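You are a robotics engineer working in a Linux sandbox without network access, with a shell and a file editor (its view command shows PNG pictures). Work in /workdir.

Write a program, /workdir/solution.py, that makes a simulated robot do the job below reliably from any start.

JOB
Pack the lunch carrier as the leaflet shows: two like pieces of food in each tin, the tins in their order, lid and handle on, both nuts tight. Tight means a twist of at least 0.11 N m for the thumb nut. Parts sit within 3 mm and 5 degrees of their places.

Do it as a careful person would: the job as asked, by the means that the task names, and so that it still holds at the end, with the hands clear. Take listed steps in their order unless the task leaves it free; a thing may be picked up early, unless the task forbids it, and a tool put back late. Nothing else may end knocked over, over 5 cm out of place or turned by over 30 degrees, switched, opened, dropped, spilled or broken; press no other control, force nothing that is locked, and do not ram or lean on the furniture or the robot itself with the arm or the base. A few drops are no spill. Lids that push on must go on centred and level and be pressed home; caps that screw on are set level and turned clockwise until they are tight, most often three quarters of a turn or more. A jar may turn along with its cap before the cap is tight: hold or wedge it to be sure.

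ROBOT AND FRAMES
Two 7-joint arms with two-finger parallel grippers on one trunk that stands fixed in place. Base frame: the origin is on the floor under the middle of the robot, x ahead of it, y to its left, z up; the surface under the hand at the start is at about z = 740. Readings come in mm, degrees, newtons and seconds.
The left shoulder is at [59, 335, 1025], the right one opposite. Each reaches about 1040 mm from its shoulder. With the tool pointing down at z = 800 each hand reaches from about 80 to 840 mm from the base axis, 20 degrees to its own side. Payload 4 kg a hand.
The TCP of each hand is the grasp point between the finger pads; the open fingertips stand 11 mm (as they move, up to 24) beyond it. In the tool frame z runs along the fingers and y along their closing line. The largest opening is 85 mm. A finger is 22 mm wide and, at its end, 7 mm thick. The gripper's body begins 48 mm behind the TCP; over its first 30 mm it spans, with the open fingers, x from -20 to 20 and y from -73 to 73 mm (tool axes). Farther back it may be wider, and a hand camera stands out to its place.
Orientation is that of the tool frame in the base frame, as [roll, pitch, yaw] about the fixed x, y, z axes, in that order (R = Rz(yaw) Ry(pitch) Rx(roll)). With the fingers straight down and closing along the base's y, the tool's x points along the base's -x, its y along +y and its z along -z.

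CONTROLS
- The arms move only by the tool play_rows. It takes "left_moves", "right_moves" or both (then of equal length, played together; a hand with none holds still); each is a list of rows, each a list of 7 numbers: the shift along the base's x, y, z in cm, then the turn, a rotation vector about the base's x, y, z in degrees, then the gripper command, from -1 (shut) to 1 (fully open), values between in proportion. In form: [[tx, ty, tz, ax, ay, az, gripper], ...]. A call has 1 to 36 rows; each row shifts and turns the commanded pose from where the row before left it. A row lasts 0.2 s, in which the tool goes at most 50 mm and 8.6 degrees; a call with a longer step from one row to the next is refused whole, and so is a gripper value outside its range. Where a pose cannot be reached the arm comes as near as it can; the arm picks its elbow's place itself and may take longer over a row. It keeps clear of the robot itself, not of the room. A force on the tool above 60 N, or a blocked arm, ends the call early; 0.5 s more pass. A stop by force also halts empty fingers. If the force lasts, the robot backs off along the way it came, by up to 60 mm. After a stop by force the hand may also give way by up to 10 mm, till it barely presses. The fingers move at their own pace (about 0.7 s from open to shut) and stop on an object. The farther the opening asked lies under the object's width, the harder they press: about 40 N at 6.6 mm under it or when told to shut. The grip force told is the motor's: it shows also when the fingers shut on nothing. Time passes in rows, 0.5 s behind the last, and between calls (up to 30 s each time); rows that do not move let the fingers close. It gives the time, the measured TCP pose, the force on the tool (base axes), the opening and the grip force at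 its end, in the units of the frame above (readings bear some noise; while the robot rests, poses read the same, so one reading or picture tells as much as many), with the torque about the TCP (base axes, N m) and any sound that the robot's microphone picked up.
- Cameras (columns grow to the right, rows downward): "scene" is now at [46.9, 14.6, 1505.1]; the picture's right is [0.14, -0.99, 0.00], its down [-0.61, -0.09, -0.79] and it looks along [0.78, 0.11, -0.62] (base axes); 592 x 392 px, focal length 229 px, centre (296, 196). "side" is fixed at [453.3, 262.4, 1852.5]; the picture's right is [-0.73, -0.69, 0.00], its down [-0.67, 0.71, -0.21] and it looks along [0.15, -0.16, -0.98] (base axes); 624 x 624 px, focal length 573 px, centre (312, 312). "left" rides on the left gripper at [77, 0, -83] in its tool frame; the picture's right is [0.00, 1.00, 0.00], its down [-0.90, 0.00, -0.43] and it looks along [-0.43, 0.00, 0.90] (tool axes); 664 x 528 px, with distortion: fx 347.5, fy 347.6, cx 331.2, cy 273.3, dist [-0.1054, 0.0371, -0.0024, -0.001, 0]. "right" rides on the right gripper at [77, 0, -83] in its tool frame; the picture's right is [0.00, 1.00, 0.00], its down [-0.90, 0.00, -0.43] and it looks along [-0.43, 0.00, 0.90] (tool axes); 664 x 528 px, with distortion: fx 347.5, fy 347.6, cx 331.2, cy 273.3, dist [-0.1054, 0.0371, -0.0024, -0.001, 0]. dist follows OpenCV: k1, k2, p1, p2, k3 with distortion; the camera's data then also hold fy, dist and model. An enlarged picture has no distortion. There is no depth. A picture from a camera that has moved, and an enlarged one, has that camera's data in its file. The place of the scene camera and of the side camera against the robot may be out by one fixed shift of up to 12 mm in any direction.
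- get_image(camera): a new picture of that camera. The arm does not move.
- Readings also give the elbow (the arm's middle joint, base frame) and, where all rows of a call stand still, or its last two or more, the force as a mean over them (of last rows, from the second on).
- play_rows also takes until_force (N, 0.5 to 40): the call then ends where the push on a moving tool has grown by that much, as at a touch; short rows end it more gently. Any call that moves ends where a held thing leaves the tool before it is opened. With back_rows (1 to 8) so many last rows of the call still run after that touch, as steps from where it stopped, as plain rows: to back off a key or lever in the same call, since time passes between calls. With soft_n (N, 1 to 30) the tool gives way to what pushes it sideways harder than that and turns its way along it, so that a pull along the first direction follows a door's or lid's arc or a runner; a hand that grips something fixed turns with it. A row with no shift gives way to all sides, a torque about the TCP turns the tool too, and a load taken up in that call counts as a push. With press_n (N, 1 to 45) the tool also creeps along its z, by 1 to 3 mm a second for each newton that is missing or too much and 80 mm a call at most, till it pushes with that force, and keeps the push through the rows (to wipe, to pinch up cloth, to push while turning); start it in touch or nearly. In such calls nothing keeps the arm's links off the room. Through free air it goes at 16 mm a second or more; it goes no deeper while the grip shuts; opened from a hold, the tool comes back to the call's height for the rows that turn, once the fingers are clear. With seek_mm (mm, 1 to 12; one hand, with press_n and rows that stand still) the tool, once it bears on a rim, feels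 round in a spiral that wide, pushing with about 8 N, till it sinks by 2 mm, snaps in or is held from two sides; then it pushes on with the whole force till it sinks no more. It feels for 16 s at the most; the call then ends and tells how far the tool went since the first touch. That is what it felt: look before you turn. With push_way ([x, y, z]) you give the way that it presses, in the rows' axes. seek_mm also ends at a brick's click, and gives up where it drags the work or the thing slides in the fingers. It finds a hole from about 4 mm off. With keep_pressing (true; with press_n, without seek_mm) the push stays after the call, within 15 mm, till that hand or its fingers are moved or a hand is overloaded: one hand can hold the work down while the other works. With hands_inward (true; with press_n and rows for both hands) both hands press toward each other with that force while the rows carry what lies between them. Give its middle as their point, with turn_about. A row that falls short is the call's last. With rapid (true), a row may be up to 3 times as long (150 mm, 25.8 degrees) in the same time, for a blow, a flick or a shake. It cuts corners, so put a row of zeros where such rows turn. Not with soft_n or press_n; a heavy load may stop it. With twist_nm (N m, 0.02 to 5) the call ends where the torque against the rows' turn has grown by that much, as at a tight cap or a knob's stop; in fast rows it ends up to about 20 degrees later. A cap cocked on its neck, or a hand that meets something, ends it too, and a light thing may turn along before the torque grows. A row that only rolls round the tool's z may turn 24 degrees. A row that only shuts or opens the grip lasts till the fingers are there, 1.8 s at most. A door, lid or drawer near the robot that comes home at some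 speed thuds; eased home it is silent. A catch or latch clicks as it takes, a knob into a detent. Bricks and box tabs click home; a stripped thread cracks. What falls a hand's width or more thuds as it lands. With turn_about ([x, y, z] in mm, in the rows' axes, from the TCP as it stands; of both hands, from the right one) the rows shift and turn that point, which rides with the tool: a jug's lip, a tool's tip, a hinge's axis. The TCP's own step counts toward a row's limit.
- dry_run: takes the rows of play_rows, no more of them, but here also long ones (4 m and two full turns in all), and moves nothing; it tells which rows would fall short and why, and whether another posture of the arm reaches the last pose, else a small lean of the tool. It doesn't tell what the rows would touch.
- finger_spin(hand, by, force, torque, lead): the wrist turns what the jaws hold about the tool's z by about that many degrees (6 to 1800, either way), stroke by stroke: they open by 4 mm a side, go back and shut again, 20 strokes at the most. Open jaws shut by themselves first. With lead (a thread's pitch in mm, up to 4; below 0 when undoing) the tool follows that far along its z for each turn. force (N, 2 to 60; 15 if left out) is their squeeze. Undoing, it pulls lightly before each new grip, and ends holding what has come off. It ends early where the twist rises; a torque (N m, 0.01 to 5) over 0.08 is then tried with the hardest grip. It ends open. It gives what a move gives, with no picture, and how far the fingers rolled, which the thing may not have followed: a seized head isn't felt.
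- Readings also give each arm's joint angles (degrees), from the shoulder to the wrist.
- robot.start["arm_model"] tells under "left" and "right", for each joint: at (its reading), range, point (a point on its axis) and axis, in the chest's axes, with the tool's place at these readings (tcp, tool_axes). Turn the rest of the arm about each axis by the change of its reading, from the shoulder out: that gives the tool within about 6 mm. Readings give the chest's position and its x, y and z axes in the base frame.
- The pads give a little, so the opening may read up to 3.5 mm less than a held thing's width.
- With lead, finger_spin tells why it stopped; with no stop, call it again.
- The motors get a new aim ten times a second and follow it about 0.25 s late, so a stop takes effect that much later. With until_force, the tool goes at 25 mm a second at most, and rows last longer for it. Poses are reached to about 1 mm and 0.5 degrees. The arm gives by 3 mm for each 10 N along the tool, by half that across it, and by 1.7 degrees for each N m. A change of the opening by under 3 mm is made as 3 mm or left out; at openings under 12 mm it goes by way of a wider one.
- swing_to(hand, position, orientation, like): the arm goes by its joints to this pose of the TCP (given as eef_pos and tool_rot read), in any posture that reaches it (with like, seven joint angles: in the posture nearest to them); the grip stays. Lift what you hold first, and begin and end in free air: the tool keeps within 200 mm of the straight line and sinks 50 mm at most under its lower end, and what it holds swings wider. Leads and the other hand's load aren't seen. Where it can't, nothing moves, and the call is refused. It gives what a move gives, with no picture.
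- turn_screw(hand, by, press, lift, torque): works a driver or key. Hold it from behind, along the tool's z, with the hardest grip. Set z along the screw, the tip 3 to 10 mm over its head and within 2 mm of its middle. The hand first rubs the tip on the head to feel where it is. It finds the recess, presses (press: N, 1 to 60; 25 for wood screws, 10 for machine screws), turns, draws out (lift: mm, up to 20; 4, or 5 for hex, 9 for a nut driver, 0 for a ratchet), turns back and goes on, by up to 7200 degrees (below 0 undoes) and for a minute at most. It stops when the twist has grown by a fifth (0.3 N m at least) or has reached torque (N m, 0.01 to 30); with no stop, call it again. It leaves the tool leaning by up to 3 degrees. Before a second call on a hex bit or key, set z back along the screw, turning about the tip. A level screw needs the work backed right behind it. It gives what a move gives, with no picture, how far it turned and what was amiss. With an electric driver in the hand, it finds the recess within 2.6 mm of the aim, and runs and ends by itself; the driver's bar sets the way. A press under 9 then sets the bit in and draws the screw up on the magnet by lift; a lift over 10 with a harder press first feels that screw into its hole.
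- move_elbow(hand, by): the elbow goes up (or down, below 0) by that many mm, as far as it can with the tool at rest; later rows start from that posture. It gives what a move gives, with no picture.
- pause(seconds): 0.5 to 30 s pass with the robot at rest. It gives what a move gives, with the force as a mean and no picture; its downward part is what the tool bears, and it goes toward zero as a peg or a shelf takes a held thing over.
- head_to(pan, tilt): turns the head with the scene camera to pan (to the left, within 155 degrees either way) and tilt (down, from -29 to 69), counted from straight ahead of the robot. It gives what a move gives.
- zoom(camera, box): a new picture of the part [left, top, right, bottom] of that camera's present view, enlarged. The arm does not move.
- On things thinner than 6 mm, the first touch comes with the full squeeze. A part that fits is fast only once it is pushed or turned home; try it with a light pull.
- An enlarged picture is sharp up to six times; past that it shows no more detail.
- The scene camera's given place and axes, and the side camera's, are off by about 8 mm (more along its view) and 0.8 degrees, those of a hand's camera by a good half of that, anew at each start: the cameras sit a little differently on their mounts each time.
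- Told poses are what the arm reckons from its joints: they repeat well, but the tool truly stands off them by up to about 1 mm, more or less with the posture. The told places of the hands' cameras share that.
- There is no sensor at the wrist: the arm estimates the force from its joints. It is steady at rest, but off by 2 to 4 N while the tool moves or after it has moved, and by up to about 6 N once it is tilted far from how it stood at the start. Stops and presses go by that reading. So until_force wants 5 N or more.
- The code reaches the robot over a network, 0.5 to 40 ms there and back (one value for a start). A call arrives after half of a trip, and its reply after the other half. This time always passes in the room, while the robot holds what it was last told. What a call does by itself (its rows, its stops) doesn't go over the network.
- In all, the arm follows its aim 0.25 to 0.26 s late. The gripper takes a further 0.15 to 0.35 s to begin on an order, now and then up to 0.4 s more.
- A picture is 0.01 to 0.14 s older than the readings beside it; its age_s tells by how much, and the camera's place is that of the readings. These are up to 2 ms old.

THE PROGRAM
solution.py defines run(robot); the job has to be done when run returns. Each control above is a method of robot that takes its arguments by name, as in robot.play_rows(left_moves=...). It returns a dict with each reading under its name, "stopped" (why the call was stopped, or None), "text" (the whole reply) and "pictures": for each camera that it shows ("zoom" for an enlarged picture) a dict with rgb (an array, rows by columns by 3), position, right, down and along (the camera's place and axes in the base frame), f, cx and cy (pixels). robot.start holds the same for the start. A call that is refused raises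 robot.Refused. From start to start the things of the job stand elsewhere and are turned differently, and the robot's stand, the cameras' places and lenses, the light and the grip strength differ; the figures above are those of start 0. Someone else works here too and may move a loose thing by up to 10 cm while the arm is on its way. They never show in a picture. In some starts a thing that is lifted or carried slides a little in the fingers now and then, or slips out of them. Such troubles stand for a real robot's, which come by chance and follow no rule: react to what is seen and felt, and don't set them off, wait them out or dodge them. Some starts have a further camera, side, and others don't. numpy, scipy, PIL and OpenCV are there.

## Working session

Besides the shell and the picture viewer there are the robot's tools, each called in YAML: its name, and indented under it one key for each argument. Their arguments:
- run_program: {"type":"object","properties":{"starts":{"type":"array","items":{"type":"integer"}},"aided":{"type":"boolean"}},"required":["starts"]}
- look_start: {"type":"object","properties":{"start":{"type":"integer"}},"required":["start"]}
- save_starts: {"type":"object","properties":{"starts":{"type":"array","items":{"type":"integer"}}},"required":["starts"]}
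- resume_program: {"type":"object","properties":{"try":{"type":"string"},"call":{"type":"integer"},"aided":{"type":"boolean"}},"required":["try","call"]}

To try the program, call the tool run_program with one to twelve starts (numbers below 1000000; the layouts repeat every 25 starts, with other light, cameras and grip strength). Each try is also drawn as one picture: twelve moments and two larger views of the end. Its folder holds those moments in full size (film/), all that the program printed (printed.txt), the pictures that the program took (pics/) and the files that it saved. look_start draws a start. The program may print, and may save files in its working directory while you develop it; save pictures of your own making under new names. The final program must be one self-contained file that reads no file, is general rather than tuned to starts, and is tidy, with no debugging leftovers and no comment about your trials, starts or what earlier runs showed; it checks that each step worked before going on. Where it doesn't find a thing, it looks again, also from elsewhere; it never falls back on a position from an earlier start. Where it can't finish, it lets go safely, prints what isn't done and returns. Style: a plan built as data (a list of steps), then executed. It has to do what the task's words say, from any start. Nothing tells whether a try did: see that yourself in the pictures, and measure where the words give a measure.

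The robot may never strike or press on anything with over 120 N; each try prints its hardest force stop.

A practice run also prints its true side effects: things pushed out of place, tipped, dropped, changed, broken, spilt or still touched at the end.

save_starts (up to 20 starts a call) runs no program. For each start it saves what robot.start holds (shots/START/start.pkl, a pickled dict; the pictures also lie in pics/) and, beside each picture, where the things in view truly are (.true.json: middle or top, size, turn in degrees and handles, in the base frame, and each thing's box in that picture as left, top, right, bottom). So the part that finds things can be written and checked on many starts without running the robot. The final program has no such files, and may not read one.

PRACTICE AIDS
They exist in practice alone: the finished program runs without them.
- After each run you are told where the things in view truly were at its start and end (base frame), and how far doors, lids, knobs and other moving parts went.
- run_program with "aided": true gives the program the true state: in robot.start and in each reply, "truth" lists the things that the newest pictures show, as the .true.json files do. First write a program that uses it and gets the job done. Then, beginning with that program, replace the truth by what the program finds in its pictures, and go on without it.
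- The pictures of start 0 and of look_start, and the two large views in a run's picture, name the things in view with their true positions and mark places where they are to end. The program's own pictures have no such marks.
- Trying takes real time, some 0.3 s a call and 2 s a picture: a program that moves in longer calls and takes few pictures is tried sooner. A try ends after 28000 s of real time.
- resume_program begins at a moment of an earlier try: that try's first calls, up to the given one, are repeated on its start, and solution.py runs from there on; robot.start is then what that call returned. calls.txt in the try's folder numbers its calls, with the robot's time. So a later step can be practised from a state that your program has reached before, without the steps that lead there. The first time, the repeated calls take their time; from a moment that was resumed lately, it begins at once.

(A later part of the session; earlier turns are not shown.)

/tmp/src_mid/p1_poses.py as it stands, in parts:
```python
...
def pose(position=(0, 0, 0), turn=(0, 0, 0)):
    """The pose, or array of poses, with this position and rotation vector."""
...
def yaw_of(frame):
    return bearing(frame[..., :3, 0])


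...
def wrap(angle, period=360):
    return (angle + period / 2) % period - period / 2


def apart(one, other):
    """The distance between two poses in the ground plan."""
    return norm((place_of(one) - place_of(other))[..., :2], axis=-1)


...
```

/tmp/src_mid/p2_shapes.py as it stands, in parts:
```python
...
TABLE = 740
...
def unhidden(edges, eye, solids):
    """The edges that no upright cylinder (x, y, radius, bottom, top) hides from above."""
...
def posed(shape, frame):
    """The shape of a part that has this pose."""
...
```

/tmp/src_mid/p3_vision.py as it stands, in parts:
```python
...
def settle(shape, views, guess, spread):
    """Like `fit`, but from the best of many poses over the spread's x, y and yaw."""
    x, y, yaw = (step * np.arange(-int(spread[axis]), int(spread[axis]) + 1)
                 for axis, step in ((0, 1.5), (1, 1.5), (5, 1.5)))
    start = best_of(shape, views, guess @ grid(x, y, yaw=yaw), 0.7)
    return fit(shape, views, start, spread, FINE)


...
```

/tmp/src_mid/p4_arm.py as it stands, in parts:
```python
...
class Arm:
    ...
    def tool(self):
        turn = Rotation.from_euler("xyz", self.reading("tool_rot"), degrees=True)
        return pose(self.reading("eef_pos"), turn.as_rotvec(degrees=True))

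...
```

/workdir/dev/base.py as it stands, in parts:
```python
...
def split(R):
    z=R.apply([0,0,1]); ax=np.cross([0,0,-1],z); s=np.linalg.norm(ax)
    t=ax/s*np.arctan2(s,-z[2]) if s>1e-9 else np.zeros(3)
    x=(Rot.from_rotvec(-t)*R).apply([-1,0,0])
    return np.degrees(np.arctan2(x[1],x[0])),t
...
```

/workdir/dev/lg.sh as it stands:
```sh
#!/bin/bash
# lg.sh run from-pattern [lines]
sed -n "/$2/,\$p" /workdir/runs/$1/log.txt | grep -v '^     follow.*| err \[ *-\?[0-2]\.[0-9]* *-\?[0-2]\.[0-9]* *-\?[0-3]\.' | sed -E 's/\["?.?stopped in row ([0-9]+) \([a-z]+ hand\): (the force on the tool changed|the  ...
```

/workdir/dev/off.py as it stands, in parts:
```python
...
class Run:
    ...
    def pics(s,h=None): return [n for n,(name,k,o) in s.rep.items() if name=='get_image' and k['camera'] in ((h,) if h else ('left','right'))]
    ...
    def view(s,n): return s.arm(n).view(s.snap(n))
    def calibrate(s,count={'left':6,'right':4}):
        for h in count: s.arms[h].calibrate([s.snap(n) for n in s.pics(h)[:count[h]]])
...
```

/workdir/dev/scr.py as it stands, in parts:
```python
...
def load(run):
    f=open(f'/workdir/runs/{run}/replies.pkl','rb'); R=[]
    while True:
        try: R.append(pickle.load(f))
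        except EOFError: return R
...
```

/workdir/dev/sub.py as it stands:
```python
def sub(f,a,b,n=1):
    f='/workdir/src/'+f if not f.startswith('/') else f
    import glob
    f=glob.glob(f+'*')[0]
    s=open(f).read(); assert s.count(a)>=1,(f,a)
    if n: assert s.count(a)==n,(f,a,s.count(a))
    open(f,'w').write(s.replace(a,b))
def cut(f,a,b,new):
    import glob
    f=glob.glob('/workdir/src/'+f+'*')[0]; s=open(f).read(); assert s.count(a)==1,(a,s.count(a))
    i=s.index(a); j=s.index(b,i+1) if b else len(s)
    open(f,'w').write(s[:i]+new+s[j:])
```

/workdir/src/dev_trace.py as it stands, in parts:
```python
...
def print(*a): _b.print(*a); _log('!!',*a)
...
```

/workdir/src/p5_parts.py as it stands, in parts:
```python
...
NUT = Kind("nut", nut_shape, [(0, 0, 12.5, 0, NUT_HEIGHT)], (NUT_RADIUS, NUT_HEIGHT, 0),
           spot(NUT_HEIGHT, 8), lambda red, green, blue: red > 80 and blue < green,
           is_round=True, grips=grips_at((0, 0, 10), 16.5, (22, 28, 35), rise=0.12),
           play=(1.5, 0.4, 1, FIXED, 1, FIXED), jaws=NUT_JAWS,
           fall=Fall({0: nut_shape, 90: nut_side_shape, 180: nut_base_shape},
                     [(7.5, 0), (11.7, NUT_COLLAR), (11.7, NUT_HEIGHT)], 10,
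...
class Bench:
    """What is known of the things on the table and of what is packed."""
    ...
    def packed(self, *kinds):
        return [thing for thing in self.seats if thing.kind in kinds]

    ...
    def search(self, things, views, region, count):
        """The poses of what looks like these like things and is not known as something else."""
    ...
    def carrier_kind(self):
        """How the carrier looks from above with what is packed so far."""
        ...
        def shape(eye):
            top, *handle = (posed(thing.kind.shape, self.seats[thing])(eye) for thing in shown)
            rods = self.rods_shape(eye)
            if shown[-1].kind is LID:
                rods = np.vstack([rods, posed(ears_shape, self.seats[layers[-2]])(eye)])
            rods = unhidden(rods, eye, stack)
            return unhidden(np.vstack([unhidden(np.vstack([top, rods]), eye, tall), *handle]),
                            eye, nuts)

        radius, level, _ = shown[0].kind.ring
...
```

```bash
cd /workdir; grep -n "^==\|^!!" runs/032_start59/log.txt | tail -24 | cut -c1-120 | head -12; dev/lg.sh 032_start59 "== pack the nut" 75 | cut -c1-165
```

```text
273:== pack the kibbeh #200 t306.5 cpu22
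308:== pack the yellow tin #225 t337.3 cpu23
346:== pack the biscuit #251 t371.5 cpu25
381:== pack the biscuit #276 t403.3 cpu26
415:== pack the lid #301 t434.9 cpu27
452:== pack the handle #325 t464.9 cpu28
490:== pack the nut #351 t498.9 cpu29
530:!! pack the nut: the nut cannot be brought to its place
534:== pack the nut #380 t532.9 cpu31
537:!! pack the nut: the nut cannot be brought to its place
541:== pack the nut #383 t534.0 cpu31
544:!! pack the nut: the nut cannot be brought to its place
== pack the nut #351 t498.9 cpu29
 #352 r 500.2 n2 [509.2 140.7 999.9] [179.1 -16.4 73.6] [-0.7 0.1 -0.2] g 45.1 0.1 
 #353 r 502.8 n10 [ 436.6 301.4 1000.3] [-179.7 -22. 44.6] [-1.4 0.6 0.2] g 41.9 0.0 
 #355 r 505.8 n12 [485.4 350.2 812.6] [-180. -22.1 44.7] [-1.1 0.2 0.9] g 41.9 0.0 
 approach nut_sh v1 q0.94 [489.2 354.9 740. ] y-135.1 t0.0 d[-0.3 -0.1 0 ][ 0 0 0] | err [ 0.2 -0.1 0 ] yaw 37.9 ttilt 0
 approach nut_sh v2 q0.95 [489.2 354.9 740. ] y-135.1 t0.0 d[ 0.1 0 0 ][ 0 0 0] | err [ 0.2 -0.1 0 ] yaw 37.9 ttilt 0
 #357 r 508.8 n12 [483.7 350.2 768.2] [-180. -22.1 45.2] [-1.4 -1.1 -0.4] g 41.9 0.0 uf7 
 #358 r 510.2 n2 [483.9 350.3 768.6] [-180. -22.1 45.2] [-1.5 -1. -0.1] g 25.0 22.7 
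 #359 r 510.9 n1 [483.9 350.3 768.6] [-180. -22.1 45.2] [-1.7 -0.8 0 ] g 25.0 23.1 
 #360 r 511.6 n1 [484. 350.3 768.7] [-180. -22.1 45.2] [-1.6 -0.8 0 ] g 25.0 23.0 
 #361 r 512.4 n1 [484. 350.4 768.7] [-180. -22.1 45.2] [-1.6 -0.9 -0.1] g 25.0 23.0 
 #362 r 513.7 n4 [483.6 350.6 793.4] [-180. -22.1 45.2] [-1.6 -0.4 -1.4] g 25.0 22.4 
 look nut_sh v1 q0.60 [488.6 355.5 764.9] y-135.1 t0.1 d[-0.2 0 0.2][ 0 -0.1 0 ] | err [-0.4 -0.4 -0.1] yaw 37.9 ttilt 0
 look nut_sh v1 q0.60 [489.4 356.4 770.1] y-135.1 t5.1 d[-0.2 0 0.2][ 0 -0.1 0 ] | err [0.9 0.9 5.1] yaw 37.9 ttilt 0
 #364 r 517.5 n15 [499.1 132.3 979.5] [-179.9 -21.9 73.6] [-1.1 -0.9 -0.8] g 25.0 22.5 
 look nut_sh v1 q0.80 [501. 139. 951.] y-106.7 t0.4 d[-0.2 -0.1 0.3][ 0 -0.2 0 ] | err [0.1 0 0. ] yaw 37.3 ttilt 0
 look nut_sh v1 q0.83 [501.9 141.9 955.8] y-106.7 t5.8 d[-0.1 0 -0.1][0. 0 0.] | err [0.7 2.1 4.8] yaw 37.3 ttilt 0
 #366 r 520.4 n9 [544.8 252.1 923.2] [179.5 -16.2 74.2] [-0.5 -0.1 -0.4] g 25.0 23.2 
 look nut_sh v1 q0.71 [547.1 259.3 898.6] y-106.3 t0.5 d[ 0 0. 0][0 0 0] | err [1. 2.3 4.6] yaw 37.7 ttilt 6
 look nut_sh v1 q0.72 [547. 258.7 898.3] y-106.3 t1.8 d[ 0.2 0.1 -0.2][0 0.1 0 ] | err [1. 2. 4.3] yaw 37.7 ttilt 6
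 aim shape v2 q0.79 [525. 187.3 740. ] y73.7 t0.0 d[-0.1 0.1 0.2][0 0 -0.1] | err [1. 0.3 0 ] yaw 0.7 ttilt 0
 aim near_r v2 q0.54 [525.1 187.4 740. ] y73.7 t0.0 d[ 0.1 -0.1 0 ][ 0 0. 0] | err [1.1 0.4 0 ] yaw 0.7 ttilt 0
 #368 r 521.5 n2 [549. 251.2 923.4] [-179.5 -16.1 74. ] [-1.6 -0.7 -0.8] g 25.0 23.3 
 #369 r 523.6 n11 [549.6 250.9 916. ] [-179.9 -15.8 74.1] [-2.4 0.5 1.5] g 25.0 22.6 uf7 STOP8 the force on the tool changed
 #370 r 524.5 n2 [549.7 251. 920.2] [-179.9 -15.8 74.1] [-3.3 -0.7 0 ] g 25.0 22.7 
 look nut_sh v1 q0.53 [551.1 256. 890. ] y-106.2 t0.4 d[ 0 -0.1 0.3][ 0 -0.2 0 ] | err [ 0.1 1.1 -1. ] yaw 36.8 ttilt 6
 look nut_sh v1 q0.63 [551.4 256.9 894.2] y-106.2 t2.2 d[ 0.2 0 -0.1][0. 0 0.] | err [0.5 2.2 3.2] yaw 36.8 ttilt 6
 #372 r 525.5 n2 [543.8 252.1 916.2] [-180. -18.1 73.7] [-0.3 0.3 -0.7] g 25.0 23.4 
 #373 r 527.5 n7 [544.4 253.4 909.6] [180. -18.5 73.8] [-1.4 0 7.2] g 24.3 22.1 uf9 
 look nut_sh v1 q0.74 [546.4 260.3 883.6] y-106.6 t0.7 d[ 0.2 -0.1 -0.4][0. 0.2 0 ] | err [0.3 1.2 2.6] yaw 34.4 ttilt 0
 look nut_sh v1 q0.75 [546.2 259.8 881.9] y-106.6 t1.3 d[ 0.1 -0.1 0.3][ 0 -0.2 0 ] | err [0.2 0.7 0.9] yaw 34.4 ttilt 0
 look nut_sh v1 q0.73 [546.4 260.2 883.6] y-106.6 t0.7 d[ 0.2 -0.1 -0.4][0. 0.2 0 ] | err [0.3 1.2 2.6] yaw 34.4 ttilt 0
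 look nut_sh v1 q0.74 [546.2 259.8 881.9] y-106.6 t1.3 d[ 0.1 -0.1 0.3][ 0 -0.2 0 ] | err [0.2 0.7 0.9] yaw 34.4 ttilt 0
 #376 r 530.3 n10 [498.9 132. 970.7] [180. -17.6 74.2] [-1.1 0.7 0.1] g 23.0 18.5 
 #377 r 531.3 n2 [499.7 133.2 977.4] [180. -17.6 74.2] [-1. -0.5 -1. ] g 23.0 18.6 
 look nut_sh v1 q0.25 [501.8 140.5 951.4] y-106.2 t0.4 d[-0.6 0 -0.3][ 0 0. 0] | err [-0.2 1.5 4.4] yaw 23.8 ttilt 8
 look nut_sh v1 q0.78 [500.9 137.1 943.4] y-106.2 t2.5 d[0 0 0.1][ 0 0 0] | err [-1.2 -2.2 -3.6] yaw 23.8 ttilt 8
 follow shape v1 q0.48 [525.8 194.9 740.6] y75.3 t0.0 d[-0.1 0 0.6][0 0 0.1] | err [-1.2 -3.1 0.6] yaw 0.3 ttilt 0
!! pack the nut: the nut cannot be brought to its place
 #379 r 532.9 n2 [499.6 133.1 984.6] [179.9 -17.6 74.2] [-0.5 -0.2 -0.9] g 23.0 17.7 
 look nut_sh v1 q0.80 [500.7 137.1 950.7] y-106.2 t2.5 d[0 -0.1 0.1][ 0 0 0] | err [-1.4 -2.3 -4.3] yaw 23.8 ttilt 8
 look nut_sh v1 q0.80 [500.8 137.4 950.9] y-106.2 t3.4 d[ 0.1 0 0.2][ 0 -0.1 0 ] | err [-1.3 -2.1 -4.1] yaw 23.8 ttilt 8
== pack the nut #380 t532.9 cpu31
 look nut_sh v1 q0.79 [500.7 137.1 950.7] y-106.2 t2.5 d[0 0 0.1][ 0 0 0] | err [-1.4 -2.3 -4.3] yaw 23.8 ttilt 8
 look nut_sh v1 q0.79 [500.8 137.4 950.9] y-106.2 t3.4 d[ 0.1 0 0.2][ 0 -0.1 0 ] | err [-1.3 -2.1 -4.1] yaw 23.8 ttilt 8
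!! pack the nut: the nut cannot be brought to its place
 #382 r 534.0 n2 [499.6 133.1 984.4] [180. -17.6 74.2] [-0.6 -0.2 -0.9] g 23.0 18.7 
 look nut_sh v1 q0.80 [500.7 137.1 950.5] y-106.2 t2.5 d[0 0 0.1][ 0 0 0] | err [-1.4 -2.3 -4.5] yaw 23.8 ttilt 8
 look nut_sh v1 q0.80 [500.8 137.3 950.7] y-106.2 t3.4 d[ 0.1 0 0.2][ 0 -0.1 0 ] | err [-1.3 -2.1 -4.3] yaw 23.8 ttilt 8
== pack the nut #383 t534.0 cpu31
 look nut_sh v1 q0.79 [500.7 137.1 950.5] y-106.2 t2.5 d[0 -0.1 0.1][ 0 0 0] | err [-1.4 -2.3 -4.5] yaw 23.8 ttilt 8
 look nut_sh v1 q0.79 [500.8 137.4 950.7] y-106.2 t3.4 d[ 0.1 -0.1 0.2][ 0 -0.1 0 ] | err [-1.3 -2.1 -4.3] yaw 23.8 ttilt 8
!! pack the nut: the nut cannot be brought to its place
 #385 r 535.0 n2 [499.6 133.1 984.4] [180. -17.6 74.2] [-0.5 -0.1 -1. ] g 23.0 18.6 
 look nut_sh v1 q0.79 [500.7 137.1 950.5] y-106.2 t2.5 d[0 0 0.1][ 0 0 0] | err [-1.4 -2.3 -4.5] yaw 23.8 ttilt 8
 look nut_sh v1 q0.79 [500.8 137.3 950.7] y-106.2 t3.4 d[ 0.1 0 0.2][ 0 -0.1 0 ] | err [-1.3 -2.1 -4.3] yaw 23.8 ttilt 8
== pack the nut #386 t535.0 cpu31
 look nut_sh v1 q0.80 [500.7 137.1 950.5] y-106.2 t2.5 d[0 0 0.1][ 0 0 0] | err [-1.4 -2.3 -4.5] yaw 23.8 ttilt 8
 look nut_sh v1 q0.80 [500.8 137.3 950.7] y-106.2 t3.4 d[ 0.1 0 0.2][ 0 -0.1 0 ] | err [-1.3 -2.1 -4.3] yaw 23.8 ttilt 8
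!! pack the nut: the nut cannot be brought to its place
 #388 r 536.1 n2 [499.6 133.1 984.4] [180. -17.6 74.2] [-0.5 -0.2 -1. ] g 23.0 18.9 
 look nut_sh v1 q0.79 [500.7 137.1 950.5] y-106.2 t2.5 d[0 0 0.1][ 0 0 0] | err [-1.4 -2.3 -4.5] yaw 23.8 ttilt 8
 look nut_sh v1 q0.80 [500.8 137.4 950.7] y-106.2 t3.4 d[ 0.1 0 0.2][ 0 -0.1 0 ] | err [-1.3 -2.1 -4.3] yaw 23.8 ttilt 8
== pack the nut #389 t536.1 cpu31
 look nut_sh v1 q0.80 [500.7 137.1 950.5] y-106.2 t2.5 d[0 0 0.1][ 0 0 0] | err [-1.4 -2.3 -4.5] yaw 23.8 ttilt 8
 look nut_sh v1 q0.80 [500.8 137.4 950.7] y-106.2 t3.4 d[ 0.1 0 0.2][ 0 -0.1 0 ] | err [-1.3 -2.1 -4.3] yaw 23.8 ttilt 8
!! pack the nut: the nut cannot be brought to its place
 #391 r 537.2 n2 [499.6 133.1 984.4] [180. -17.6 74.2] [-0.5 -0.2 -1. ] g 23.0 18.6 
 look nut_sh v1 q0.79 [500.7 137.1 950.5] y-106.2 t2.5 d[0 0 0.1][ 0 0 0] | err [-1.4 -2.3 -4.5] yaw 23.8 ttilt 8
 look nut_sh v1 q0.79 [500.8 137.3 950.7] y-106.2 t3.4 d[ 0.1 0 0.2][ 0 -0.1 0 ] | err [-1.3 -2.1 -4.3] yaw 23.8 ttilt 8
== pack the nut #392 t537.2 cpu31
 look nut_sh v1 q0.80 [500.7 137.1 950.5] y-106.2 t2.5 d[0 -0.1 0.1][ 0 0. 0] | err [-1.4 -2.3 -4.5] yaw 23.8 ttilt 8
 look nut_sh v1 q0.80 [500.8 137.3 950.7] y-106.2 t3.4 d[ 0.1 0 0.2][ 0 -0.1 0 ] | err [-1.3 -2.1 -4.3] yaw 23.8 ttilt 8
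!! pack the nut: the nut cannot be brought to its place
 #394 r 538.3 n2 [499.6 133.1 984.4] [180. -17.6 74.2] [-0.5 -0.1 -1. ] g 23.0 18.6 
```

```bash
cd /workdir; cat > dev/t36.py <<'EOF'
import re,glob,numpy as np,sys
pat=re.compile(r'look (\w+) v1 q([0-9.]+) \[(.*?)\] y(\S+) t(\S+) d.*\| err \[(.*?)\] yaw (\S+) ttilt (\S+)')
rows={}
for f in sorted(glob.glob('runs/02[7-9]*/log.txt')+glob.glob('runs/032*/log.txt')):
    L=open(f).read().split('\n'); i=0
    while i<len(L)-1:
        a,b=pat.search(L[i]),pat.search(L[i+1])
        if a and b and a[1]==b[1]:
            ea,eb=(np.linalg.norm(np.array(m[6].split(),float)) for m in (a,b))
            rows.setdefault(a[1],[]).append((float(a[2]),float(b[2]),ea,eb,abs(float(a[5])-float(a[8])),abs(float(b[5])-float(b[8])),f[5:16],i)); i+=2
        else: i+=1
for k,r in rows.items():
    print(k,len(r))
    for lo,hi in ((.025,.045),(.045,.065),(.065,.1),(.1,.2),(.2,1)):
        s=[x for x in r if lo<x[1]-x[0]<=hi and x[1]>.45 and min(x[2],x[3])<12]
        print('  ',lo,hi,'n',len(s),'better',sum(x[3]<x[2]-1 for x in s),'worse',sum(x[3]>x[2]+1 for x in s), [(x[0],x[1],round(x[2],1),round(x[3],1)) for x in s if x[3]>x[2]+1][:5])
EOF
python3 dev/t36.py | cut -c1-200
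```

```text
tin_sh 370
   0.025 0.045 n 1 better 0 worse 0 []
   0.045 0.065 n 2 better 1 worse 0 []
   0.065 0.1 n 2 better 0 worse 0 []
   0.1 0.2 n 4 better 0 worse 1 [(0.59, 0.75, np.float64(3.2), np.float64(4.5))]
   0.2 1 n 7 better 3 worse 0 []
lid_sh 89
   0.025 0.045 n 0 better 0 worse 0 []
   0.045 0.065 n 0 better 0 worse 0 []
   0.065 0.1 n 0 better 0 worse 0 []
   0.1 0.2 n 0 better 0 worse 0 []
   0.2 1 n 0 better 0 worse 0 []
handle 134
   0.025 0.045 n 4 better 1 worse 0 []
   0.045 0.065 n 2 better 0 worse 1 [(0.46, 0.51, np.float64(10.8), np.float64(15.6))]
   0.065 0.1 n 2 better 1 worse 1 [(0.4, 0.47, np.float64(1.5), np.float64(16.5))]
   0.1 0.2 n 1 better 1 worse 0 []
   0.2 1 n 2 better 0 worse 2 [(0.23, 0.55, np.float64(11.9), np.float64(23.4)), (0.4, 0.77, np.float64(2.8), np.float64(8.7))]
nut_sh 360
   0.025 0.045 n 35 better 2 worse 24 [(0.73, 0.76, np.float64(0.6), np.float64(2.6)), (0.7, 0.73, np.float64(1.0), np.float64(3.9)), (0.65, 0.68, np.float64(2.0), np.float64(3.3)), (0.67, 0.7, np.flo
   0.045 0.065 n 5 better 1 worse 2 [(0.59, 0.65, np.float64(1.3), np.float64(3.1)), (0.67, 0.72, np.float64(0.6), np.float64(2.0))]
   0.065 0.1 n 3 better 0 worse 3 [(0.53, 0.61, np.float64(0.6), np.float64(4.3)), (0.6, 0.67, np.float64(0.7), np.float64(3.8)), (0.53, 0.63, np.float64(1.5), np.float64(3.9))]
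   0.1 0.2 n 0 better 0 worse 0 []
   0.2 1 n 1 better 0 worse 0 []
```

```bash
cd /workdir; grep -B3 "not where it was" runs/032_start52/log.txt runs/032_start53/log.txt -h | grep -v "^--" | sed -E 's/ +/ /g' | cut -c1-150 | grep -v "^!!\|#"; sed -n '/#904 t/,/#910 t/p' runs/032_start52/log.txt | sed -E 's/ +/ /g' | cut -c1-150
```

```text
 gauge nut_sh v1 q0.09 [575. 23.8 876.4] y63.1 t0.0 d[ 0. -0.7 -0.1][0. 0. 0.] | err [-3. 1.8 1.4] yaw -30.9 ttilt 0
 gauge shape v1 q0.54 [606.8 92.9 739.8] y64.7 t0.0 d[0.1 0.4 0.5][-0. -0. 0.2] | err [-1.2 1.9 -0.2] yaw -2.3 ttilt 0
 gauge nut_sh v1 q0.13 [574.9 23.8 875.4] y62.6 t0.0 d[-0.3 -1. -0.1][ 0. -0. 0.] | err [-3.1 0.8 0.4] yaw 25.6 ttilt 0
 gauge shape v1 q0.62 [607.5 92.1 738.4] y65.5 t0.0 d[ 0.1 -0.4 -0.9][0. 0. 1.] | err [-0.5 1.1 -1.6] yaw -0.5 ttilt 0
 gauge nut_sh v1 q0.01 [633.5 162.8 876.3] y78.2 t0.0 d[ 0.3 -1.1 0.2][ 0. -0. -0.] | err [-4.5 2.8 1.3] yaw -29.8 ttilt 0
 gauge shape v1 q0.51 [607. 93.2 739.8] y69.3 t0.0 d[-0.5 0.6 -0. ][-0. -0. 0.2] | err [-1. 2.2 -0.2] yaw 3.3 ttilt 0
 gauge nut_sh v1 q0.06 [634.7 161.7 876.4] y77.0 t0.0 d[-0.5 -0.9 0.1][ 0. -0. -0.] | err [-3.3 1.7 1.4] yaw -31.0 ttilt 0
 gauge shape v1 q0.53 [607. 93.1 739.9] y68.6 t0.0 d[0. 0.5 0. ][-0. -0. 0.6] | err [-1. 2.1 -0.1] yaw 2.6 ttilt 0
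 gauge nut_sh v1 q0.10 [574.2 25.3 876.3] y62.3 t0.0 d[ 0.2 -0.1 0. ][ 0. 0. -0.] | err [-3.8 2.3 1.3] yaw 25.3 ttilt 0
 gauge shape v1 q0.63 [608. 92.6 739.7] y64.6 t0.0 d[-0.2 -0.2 -0.3][0. 0. 1.3] | err [-0. 1.6 -0.3] yaw -1.4 ttilt 0
 gauge nut_sh v1 q0.07 [634.6 161.3 875. ] y77.3 t0.0 d[-0.8 -1. 0. ][ 0. -0. 0.] | err [-3.4 1.3 0. ] yaw -30.7 ttilt 0
 gauge shape v1 q0.62 [607. 92.9 741.3] y68.2 t0.0 d[0.4 0.7 1.3][-0. 0. 0.2] | err [-1. 1.9 1.3] yaw 2.2 ttilt 0
 gauge nut_sh v1 q-0.00 [633.6 161.8 874.6] y77.7 t0.0 d[-0.2 -0.8 0.1][ 0. -0. 0.] | err [-4.4 1.8 -0.4] yaw -30.3 ttilt 0
 gauge shape v1 q0.53 [606.9 93. 739.6] y68.6 t0.0 d[ 0.1 0.5 -0. ][-0. -0. -0.1] | err [-1.1 2. -0.4] yaw 2.6 ttilt 0
 gauge nut_sh v1 q0.18 [636.2 161.1 875. ] y76.9 t0.0 d[-0.3 -2.3 0.2][ 0. -0. 0.] | err [-1.8 1.1 0. ] yaw -31.1 ttilt 0
 gauge shape v1 q0.56 [606.9 93.1 740.3] y67.6 t0.0 d[-0.1 0.7 0.4][-0. -0. 0.6] | err [-1.1 2.1 0.3] yaw 1.6 ttilt 0
 gauge nut_sh v1 q0.16 [622.6 270. 876.3] y65.1 t0.0 d[-0.8 1.4 -0.2][-0. -0. -0.] | err [ 1.6 -1. 1.3] yaw -77.9 ttilt 0
 gauge shape v1 q0.46 [596.9 199.4 740.1] y69.0 t0.0 d[0.2 0. 0.4][ 0. -0. -0.] | err [ 0.9 -1.6 0.1] yaw -2.0 ttilt 0
== tighten both nuts #904 t1227.5 cpu41
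 #905 l 1233.2 n26 [ 614.5 97.8 1019.8] [ 179.7 -0.3 -154.7] [ 1.3 -1.6 -1. ] Tz -0.14 g 32.9 0.1 j7 121.3 
 follow shape v1 q0.66 [606.6 93.3 739.8] y69.1 t0.0 d[0.6 1.4 0.5][-0. -0. 0.1] | err [-1.4 2.3 -0.2] yaw 3.1 ttilt 0
 #907 l 1235.7 n9 [632.8 163.2 933.7] [-179.8 0.1 -150.6] [ 0.8 -1.2 0.1] Tz -0.03 g 32.9 0.1 j7 121.0 
 gauge nut_sh v1 q0.01 [633.5 162.8 876.3] y78.2 t0.0 d[ 0.3 -1.1 0.2][ 0. -0. -0.] | err [-4.5 2.8 1.3] yaw -29.8 ttilt 0
 gauge shape v1 q0.51 [607. 93.2 739.8] y69.3 t0.0 d[-0.5 0.6 -0. ][-0. -0. 0.2] | err [-1. 2.2 -0.2] yaw 3.3 ttilt 0
!! tighten both nuts: the nut is not where it was
 #909 l 1237.3 n5 [ 632.7 162.8 1030.7] [-179.7 0.2 -150.6] [ 1.5 0. -0.6] Tz -0.01 g 32.9 0.1 j7 123.8 
 #910 l 1243.0 n0 [ 430.1 479.9 1020.1] [-179.8 -0.1 0. ] [ 0.5 -1.5 0.1] Tz -0.02 g 32.9 0.1 j7 23.6 
== tighten both nuts #910 t1243.0 cpu41
```

```bash
cd /workdir; cp -r src dev/src_032; cat > /tmp/e1.py <<'EOF'
exec(open('/workdir/dev/sub.py').read())
sub('p5','''            return unhidden(np.vstack([unhidden(np.vstack([top, rods]), eye, tall), *handle]),
                            eye, nuts)
''','''            under = np.vstack([unhidden(np.vstack([top, rods]), eye, tall), *handle])
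            tops = [posed(nut_shape, self.seats[nut])(eye) for nut in self.packed(NUT)]
            return np.vstack([unhidden(under, eye, nuts), *[unhidden(t, eye, tall) for t in tops]])
''')
EOF
python3 /tmp/e1.py
cat > dev/t37.py <<'EOF'
"""carrier pose from single views once the nuts are on"""
exec(open('/workdir/dev/off.py').read())
import re
rng=np.random.default_rng(0)
for d in sys.argv[1:]:
    r=Run(d); r.calibrate(); n0=int(re.search(r'== tighten both nuts #(\d+)',open(r.d+'/log.txt').read())[1])
    out={0:[],1:[]}
    for n in [n for n in r.pics('left') if n>n0][:30]:
        T=r.rep[n][2].get('truth') or []; c=[t for t in T if 'frame' in t['name']]
        if not c: continue
        true=pose((*c[0]['centre'][:2],TABLE),(0,0,c[0]['yaw'])); v=r.view(n)
        guess=true@pose((*rng.normal(0,1.5,2),0),(0,0,rng.uniform(-4,4)))
        for with_nuts in (0,1):
            b=Bench(); P={t.name:t for t in b.parts}; N=[t for t in b.parts if t.kind is NUT]
            for t,s in ((P['green tin'],(0,0,7)),(P['red tin'],(0,0,47)),(P['yellow tin'],(0,0,87)),(P['lid'],(0,0,121)),(P['handle'],(0,0,131)),(N[0],(75,0,135)),(N[1],(-75,0,135))): b.seats[t]=pose(s)
            k=b.carrier_kind(); sh=k.shape if with_nuts else (lambda eye:(lambda e:e[np.abs(e[:,2]-151)>0.01])(k.shape(eye)))
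            f,q=settle(sh,[v],guess,k.standing)
            out[with_nuts].append((v.tool[2,3]>980,wrap(yaw_of(f)-yaw_of(true),180),apart(f,true),q))
    for w in out:
        a=np.array(out[w])
        print(d,w,*[f"| {'far' if far else 'near'} yaw {np.sqrt((s[:,1]**2).mean()):.1f} max {abs(s[:,1]).max():.1f} xy {s[:,2].mean():.1f} max {s[:,2].max():.1f} q {s[:,3].mean():.2f} min {s[:,3].min():.2f}" for far in (1,0) for s in [a[a[:,0]==far]]])
EOF
export OMP_NUM_THREADS=1; time python3 dev/t37.py 032_start52 032_start53 032_start56 032_start61 032_start50 032_start54 2>&1 | cut -c1-200
```

```text
032_start52 0 | far yaw 0.7 max 1.4 xy 1.0 max 2.8 q 0.71 min 0.65 | near yaw 1.4 max 3.8 xy 1.5 max 3.5 q 0.60 min 0.50
032_start52 1 | far yaw 0.4 max 0.6 xy 0.7 max 0.8 q 0.78 min 0.76 | near yaw 0.9 max 1.9 xy 0.8 max 2.2 q 0.67 min 0.59
032_start53 0 | far yaw 1.4 max 2.9 xy 0.9 max 1.7 q 0.70 min 0.63 | near yaw 0.7 max 1.8 xy 1.0 max 2.1 q 0.63 min 0.50
032_start53 1 | far yaw 0.4 max 0.6 xy 0.5 max 0.7 q 0.77 min 0.74 | near yaw 0.8 max 2.8 xy 0.6 max 2.5 q 0.67 min 0.57
032_start56 0 | far yaw 0.4 max 1.0 xy 2.1 max 2.7 q 0.78 min 0.76 | near yaw 0.6 max 1.2 xy 1.8 max 2.3 q 0.78 min 0.70
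032_start56 1 | far yaw 0.9 max 1.2 xy 1.8 max 2.4 q 0.77 min 0.72 | near yaw 1.0 max 1.7 xy 1.8 max 2.1 q 0.78 min 0.70
032_start61 0 | far yaw 0.5 max 0.9 xy 1.0 max 1.6 q 0.73 min 0.69 | near yaw 0.7 max 2.2 xy 1.0 max 1.9 q 0.70 min 0.55
032_start61 1 | far yaw 0.3 max 0.5 xy 0.6 max 0.8 q 0.80 min 0.78 | near yaw 0.4 max 1.0 xy 0.5 max 1.0 q 0.73 min 0.65
032_start50 0 | far yaw 0.5 max 1.0 xy 1.0 max 1.7 q 0.77 min 0.76 | near yaw 0.8 max 2.0 xy 1.2 max 1.9 q 0.73 min 0.62
032_start50 1 | far yaw 0.5 max 0.6 xy 0.6 max 0.9 q 0.80 min 0.78 | near yaw 0.8 max 1.5 xy 1.0 max 1.9 q 0.77 min 0.71
032_start54 0 | far yaw 1.0 max 1.6 xy 1.5 max 1.7 q 0.81 min 0.79 | near yaw 0.9 max 1.9 xy 1.6 max 2.0 q 0.77 min 0.69
032_start54 1 | far yaw 0.4 max 0.6 xy 1.4 max 1.6 q 0.83 min 0.82 | near yaw 0.7 max 1.9 xy 1.8 max 2.8 q 0.79 min 0.72
real	0m41.857s
user	0m39.139s
sys	0m2.206s
```

```bash
cd /workdir; cat > dev/judge.py <<'EOF'
"""judge.py RUNPREFIX: errors of the parts against the frame in the last aided truth"""
import sys,glob,numpy as np
sys.path.insert(0,'/workdir/dev')
from scr import load,wrap
SEAT={'vine':[(0,29),(0,-29)],'kibbeh':[(0,29),(0,-29)],'biscuit':[(0,29),(0,-29)],'green':[(0,0)],'red':[(0,0)],'yellow':[(0,0)],'lid':[(0,0)],'handle':[(0,0)],'nut':[(75,0),(-75,0)]}
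def errs(T):
    c=[t for t in T if 'frame' in t['name']]
    if not c: return {}
    c=c[0]; a=np.radians(c['yaw']); R=np.array([[np.cos(a),np.sin(a)],[-np.sin(a),np.cos(a)]]); out={}
    for t in T:
        for k,ss in SEAT.items():
            if k in t['name']:
                p=R@(np.array(t['centre'][:2])-c['centre'][:2]); i=int(np.argmin([np.hypot(*(p-s)) for s in ss]))
                if np.hypot(*(p-ss[i]))<25: out[k,i]=(p-ss[i],t['tilt'],t['centre'][2])
    return out
if __name__=='__main__':
  for d in sorted(glob.glob(f'/workdir/runs/{sys.argv[1]}*')):
    R=load(d.split('/')[-1]); H={}
    for n,name,k,o in R:
        if name=='get_image':
            for key,v in errs(o.get('truth') or []).items(): H.setdefault(key,[]).append(v)
    s=''
    for key,v in H.items():
        e=np.mean([x[0] for x in v[-8:]],0); m=np.hypot(*e)
        s+=f" {key[0][0] if key[0] not in('kibbeh',) else 'k'}{m:.1f}"+(f"/t{v[-1][1]:.0f}" if v[-1][1]>1 else '')+('*' if m>2.7 or v[-1][1]>4 else '')
    print(d.split('/')[-1],s)
EOF
python3 dev/judge.py 032; python3 dev/judge.py 029
```

```text
032_start50  g2.2 v3.4* v2.1 r1.4 k1.4 k0.9 y1.4 b2.1 b2.3 l2.2 h1.0 n0.5 n1.2
032_start51  g1.4 v1.4 v0.8 r1.0 k0.5 k1.7 y0.0 b1.8 b1.4 l1.4 h0.1 n1.0 n0.3
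032_start52  g1.4 v1.9 v0.9 r0.0 k1.9 k0.9 y1.0 b1.3 b1.7 l2.2 h1.4 n0.7 n0.7
032_start53  g1.4 v1.5 v2.2 r0.0 k0.7 k0.4 y1.4 b0.9 b0.7 l1.4 h0.8 n0.7 n0.5
032_start54  g1.0 v0.3 v1.0 r1.4 k1.3 k1.0 y1.0 b0.7 b0.3 l1.4 h1.0 n0.6 n0.8
032_start55  g2.0 v0.6 v0.8 r1.0 k0.7 k0.8 y1.0 b0.7 b3.5* l1.0 h1.4 n0.5 n0.4
032_start56  g1.0 v1.0 v0.1 r0.0 k0.9 k0.4 y1.0 b1.9 b1.1 l2.2 h2.0 n0.6 n0.2
032_start57  g0.0 v1.4 v0.7 r0.0 k1.3 k1.0 y1.0 b1.8 b1.5 l2.2 h1.0 n0.7 n0.3
032_start58  g1.0 v0.6 v0.6 r1.0 k1.1 k1.0 y1.0 b1.9 b0.4 l2.1 h1.4 n1.1 n0.4
032_start59  g1.0 v1.1 v0.5 r2.2 k4.0* k2.5 y1.0 b1.8 b1.1 l0.0 h1.4 n14.6/t8* n1.8
032_start60  g1.4 v0.9 v0.5 r0.0 k0.9 k0.9 y1.4 b0.7 b1.8 l2.2 h1.0 n0.6 n0.3
032_start61  g1.4 v1.5 v1.6 r1.4 k2.5 k3.0* y1.0 b1.6 b3.0* l1.4 h1.0 n0.3 n0.3
029_start13  g1.0 v2.1 v4.3* r1.7 k1.8 k2.3 y1.0 b7.1* b2.6 l2.2 h1.4 n0.7 n0.3
029_start14  g1.0 v1.1 v1.1 r0.0 k1.4 k1.1 y1.0 b1.9 b2.1 l1.4 h2.0 n1.1 n0.5
029_start15  g1.0 v1.1 v1.5 r1.0 k0.9 k1.1 y1.0 b1.4 b1.1 l0.1 h1.0 n0.5 n0.3
029_start16  g1.4 v2.2 v4.7* r1.0 k6.6* k5.9* y1.0 b14.6* b20.1* l2.2 h1.0 n1.2 n0.4
029_start17  g1.0 v1.1 v0.4 r0.0 k0.5 k0.6 y1.0 b0.8 b1.1 l1.4 h1.0 n0.7 n0.4
029_start18  g1.4 v1.6 v1.7 r1.0 k0.4 k1.6 y1.0 b1.7 b1.5 l1.6 h1.0 n1.1 n0.4
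029_start20  g1.4 v1.2 v0.9 r0.0 k1.2 k1.4 y1.0 b1.4 b0.2 l1.0 h0.0 n0.5 n1.6/t180*
029_start21  g1.0 v0.7 v1.0 r0.0 k1.7 k0.8 y1.0 b1.7 b0.7 l1.0 h1.4 n0.3 n0.7
029_start22  g1.0 v0.9 v0.1 r1.0 k0.9 k2.4 y1.0 b1.0 b2.6 l1.0 h0.0 n1.2 n0.3
029_start24  g1.0 v1.1 v1.7 r0.0 k0.7 k0.8 y0.0 b0.7 b1.3 l1.4 h1.4 n0.3 n0.7
```

```bash
cd /workdir; cat > dev/t38.py <<'EOF'
"""t38.py RUN key...: food error at the end of each step"""
import sys,re,numpy as np
sys.path.insert(0,'/workdir/dev')
from scr import load
from judge import errs
d=sys.argv[1]; R=load(d); steps=[(int(m[2]),m[1]) for m in re.finditer(r'== (.*) #(\d+) t',open(f'/workdir/runs/{d}/log.txt').read())]
H={}
for n,name,k,o in R:
    if name=='get_image':
        i=max(j for j,(m,_) in enumerate(steps) if m<n) if n>steps[0][0] else 0
        for key,v in errs(o.get('truth') or []).items():
            if key[0] in sys.argv[2:]: H.setdefault(key,{})[i]=v[0]
print(d,' '.join(f'{i}:{t.split()[-1][:4]}' for i,(m,t) in enumerate(steps)))
for key,h in H.items(): print('  ',key,' '.join(f'{i}({e[0]:.0f},{e[1]:.0f})' for i,e in h.items()).replace('-0','0'))
EOF
python3 dev/t38.py 032_start50 vine; python3 dev/t38.py 032_start55 biscuit; python3 dev/t38.py 032_start59 kibbeh| cut -c1-250; python3 dev/t38.py 032_start61 kibbeh biscuit | cut -c1-250;  python3 dev/t38.py 029_start16 kibbeh biscuit vine | cut -c1-250; python3 dev/t38.py 029_start13 biscuit vine | cut -c1-250
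```

```text
032_start50 0:part 1:tin 2:near 3:near 4:leaf 5:leaf 6:tin 7:kibb 8:kibb 9:tin 10:bisc 11:bisc 12:lid 13:hand 14:nut 15:down 16:nut 17:down 18:nuts 19:away 20:end
   ('vine', 1) 4(0,2) 5(0,2) 6(0,2) 7(0,2) 8(0,2) 9(0,2) 10(0,2) 11(0,2) 12(0,2) 13(0,2) 14(0,2) 15(0,3) 16(0,3) 17(1,2) 18(1,3)
   ('vine', 0) 5(0,1) 6(0,1) 7(0,1) 8(0,1) 9(0,1) 10(0,1) 11(0,1) 12(0,1) 13(0,1) 14(0,1) 15(-1,2) 16(-1,2) 17(0,1) 18(-1,2)
032_start55 0:part 1:tin 2:near 3:leaf 4:leaf 5:tin 6:kibb 7:kibb 8:tin 9:bisc 10:bisc 11:lid 12:hand 13:nut 14:down 15:nut 16:down 17:nuts 18:away 19:end
   ('biscuit', 1) 9(1,0) 10(-1,0) 11(-1,0) 12(-1,0) 13(-1,0) 14(-1,0) 15(0,-1) 16(-1,0) 17(-1,0)
   ('biscuit', 0) 10(-2,-1) 11(-2,-1) 12(-2,-1) 13(-3,-2) 14(-3,-1) 15(-3,-2) 16(-3,-1) 17(-3,-2)
032_start59 0:part 1:tin 2:near 3:leaf 4:leaf 5:tin 6:kibb 7:kibb 8:tin 9:bisc 10:bisc 11:lid 12:hand 13:nut 14:nut 15:nut 16:nut 17:nut 18:nut 19:nut 20:nut 21:end
   ('kibbeh', 1) 6(0,1) 7(0,1) 8(0,1) 9(0,1) 10(0,1) 11(0,1) 12(0,1) 13(3,3) 14(3,3) 15(3,3) 16(3,3) 17(3,3) 18(3,3) 19(3,3) 20(3,3)
   ('kibbeh', 0) 7(-1,0) 8(-1,0) 9(-1,0) 10(-1,0) 11(-1,0) 12(-1,0) 13(1,2) 14(1,2) 15(1,2) 16(1,2) 17(1,2) 18(1,2) 19(1,2) 20(1,2)
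032_start61 0:part 1:tin 2:near 3:leaf 4:leaf 5:tin 6:kibb 7:kibb 8:tin 9:bisc 10:bisc 11:lid 12:hand 13:hand 14:nut 15:down 16:nut 17:down 18:nuts 19:nuts 20:nuts 21:nuts 22:nuts 23:nuts 24:nuts 25:nuts 26:end
   ('kibbeh', 0) 6(0,0) 7(0,0) 8(0,0) 9(0,0) 10(0,0) 11(0,0) 12(-2,0) 13(-2,0) 14(-1,-1) 15(-2,0) 16(-3,-1) 17(-4,-1) 18(-2,-2) 19(-3,-1) 20(-3,-1) 21(-3,-1) 22(-2,-1) 23(-2,-2) 24(-2,-2) 25(-1,-2)
   ('kibbeh', 1) 7(1,-1) 8(1,-1) 9(1,-1) 10(1,-1) 11(1,-1) 12(-2,0) 13(-2,0) 14(-2,0) 15(-2,0) 16(-2,0) 17(-3,-1) 18(-3,-1) 19(-3,0) 20(-2,0) 21(-3,0) 22(-3,0) 23(-3,0) 24(-3,-1) 25(-3,-1)
   ('biscuit', 0) 9(0,0) 10(0,0) 11(0,0) 12(-1,0) 13(-1,0) 14(-1,0) 15(-1,0) 16(-2,0) 17(-3,-1) 18(-2,-1) 19(-2,0) 20(-2,-1) 21(-2,0) 22(-1,-1) 23(-1,-2) 24(0,-2) 25(-1,-1)
   ('biscuit', 1) 10(0,0) 11(0,0) 12(-2,1) 13(-2,1) 14(-2,1) 15(-3,1) 16(-3,1) 17(-4,1) 18(-3,0) 19(-4,1) 20(-3,1) 21(-3,1) 22(-4,1) 23(-3,1) 24(-2,1) 25(-3,1)
029_start16 0:part 1:tin 2:near 3:leaf 4:leaf 5:tin 6:kibb 7:kibb 8:tin 9:bisc 10:bisc 11:lid 12:hand 13:nut 14:down 15:nut 16:down 17:nuts 18:nuts 19:away 20:end
   ('vine', 0) 3(-1,1) 4(-1,1) 5(-1,1) 6(-1,1) 7(-1,1) 8(-1,1) 9(-1,1) 10(-1,1) 11(-1,1) 12(-1,1) 13(-1,1) 14(-1,1) 15(-1,1) 16(0,1) 17(0,1) 18(1,2)
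   ('vine', 1) 4(1,1) 5(1,1) 6(1,1) 7(1,1) 8(1,1) 9(1,1) 10(1,1) 11(1,1) 12(1,1) 13(1,1) 14(0,1) 15(0,1) 16(3,1) 17(3,1) 18(4,3)
   ('kibbeh', 0) 6(0,-1) 7(0,-1) 8(0,-1) 9(0,-1) 10(0,-1) 11(0,-1) 12(0,-1) 13(0,-1) 14(0,-1) 15(-1,-1) 16(-2,6) 17(-2,6) 18(-2,6)
   ('kibbeh', 1) 7(0,0) 8(0,0) 9(0,0) 10(0,0) 11(0,0) 12(0,0) 13(0,0) 14(0,1) 15(0,0) 16(-1,6) 17(-1,6) 18(1,6)
   ('biscuit', 0) 9(1,-1) 10(1,-1) 11(1,-1) 12(1,-1) 13(1,-1) 14(0,-1) 15(0,-1) 16(-15,3) 17(-15,3) 18(-14,3)
   ('biscuit', 1) 10(0,1) 11(1,1) 12(1,1) 13(0,1) 14(0,1) 15(0,1) 16(-20,6) 17(-20,4) 18(-19,5)
029_start13 0:part 1:tin 2:near 3:leaf 4:leaf 5:leaf 6:tin 7:kibb 8:kibb 9:tin 10:bisc 11:bisc 12:lid 13:hand 14:nut 15:nut 16:down 17:nut 18:down 19:nuts 20:away 21:end
   ('vine', 0) 3(-1,0) 4(-1,0) 5(-1,0) 6(-1,0) 7(-1,0) 8(-1,0) 9(-1,0) 10(-1,0) 11(-1,0) 12(-1,0) 13(-1,0) 14(-1,0) 15(-1,0) 16(-2,0) 17(-2,1) 18(-1,0) 19(-2,1)
   ('vine', 1) 4(-1,3) 5(0,0) 6(0,0) 7(0,0) 8(0,0) 9(-1,1) 10(-1,1) 11(-1,1) 12(-1,1) 13(-1,1) 14(-1,1) 15(0,0) 16(-1,0) 17(-4,2) 18(-4,1) 19(-4,2)
   ('biscuit', 0) 10(1,1) 11(1,1) 12(1,1) 13(1,1) 14(1,1) 15(1,1) 16(1,0) 17(7,-2) 18(7,-3) 19(7,-3)
   ('biscuit', 1) 11(0,2) 12(0,2) 13(0,2) 14(0,2) 15(0,2) 16(1,2) 17(1,2) 18(2,2) 19(2,2)
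```

```bash
cd /workdir; cat > dev/t39.py <<'EOF'
"""t39.py RUN...: jumps of the carrier frame, and of packed food, between pictures"""
import sys,re,numpy as np
sys.path.insert(0,'/workdir/dev')
from scr import load,wrap
from judge import errs
for d in sys.argv[1:]:
    R=load(d); steps=[(int(m[2]),m[1]) for m in re.finditer(r'== (.*) #(\d+) t',open(f'/workdir/runs/{d}/log.txt').read())]
    last=None; E={}; s=''
    for n,name,k,o in R:
        T=o.get('truth') or []; c=[t for t in T if 'frame' in t['name']]
        if name!='get_image' or not c: continue
        c=c[0]; e={k:v[0] for k,v in errs(T).items() if k[0] in('vine','kibbeh','biscuit') and v[2]<850}
        st=[t for m,t in steps if m<n][-1].split()[-1][:4]
        if last and st!='near':
            j=np.hypot(*np.subtract(c['centre'][:2],last['centre'][:2])); y=abs(wrap(c['yaw']-last['yaw']))
            f=max([np.hypot(*(e[k]-E[k])) for k in e if k in E and st not in ('leaf','kibb','bisc')]+[0])
            if j>3 or y>2 or f>2.3: s+=f' #{n}{st}:{j:.0f}mm,{y:.0f}d,f{f:.0f}'
        last=c; E=e
    print(d,s[:260])
EOF
python3 dev/t39.py $(ls runs | grep "^029\|^032")
```

```text
029_start13  #574nut:19mm,2d,f7
029_start14 
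029_start15 
029_start16  #753down:0mm,0d,f5 #761down:0mm,0d,f3 #768down:0mm,0d,f3
029_start17 
029_start18 
029_start20 
029_start21 
029_start22 
029_start24 
032_start50 
032_start51 
032_start52 
032_start53 
032_start54 
032_start55 
032_start56 
032_start57 
032_start58 
032_start59  #378nut:11mm,2d,f3
032_start60 
032_start61 
```

```bash
cd /workdir; dev/lg.sh 029_start13 "#560 " 26 | cut -c1-150; echo; dev/lg.sh 029_start16 "#741 " 42 | cut -c1-150 | grep -v "gauge shape"
```

```text
(no output)
```

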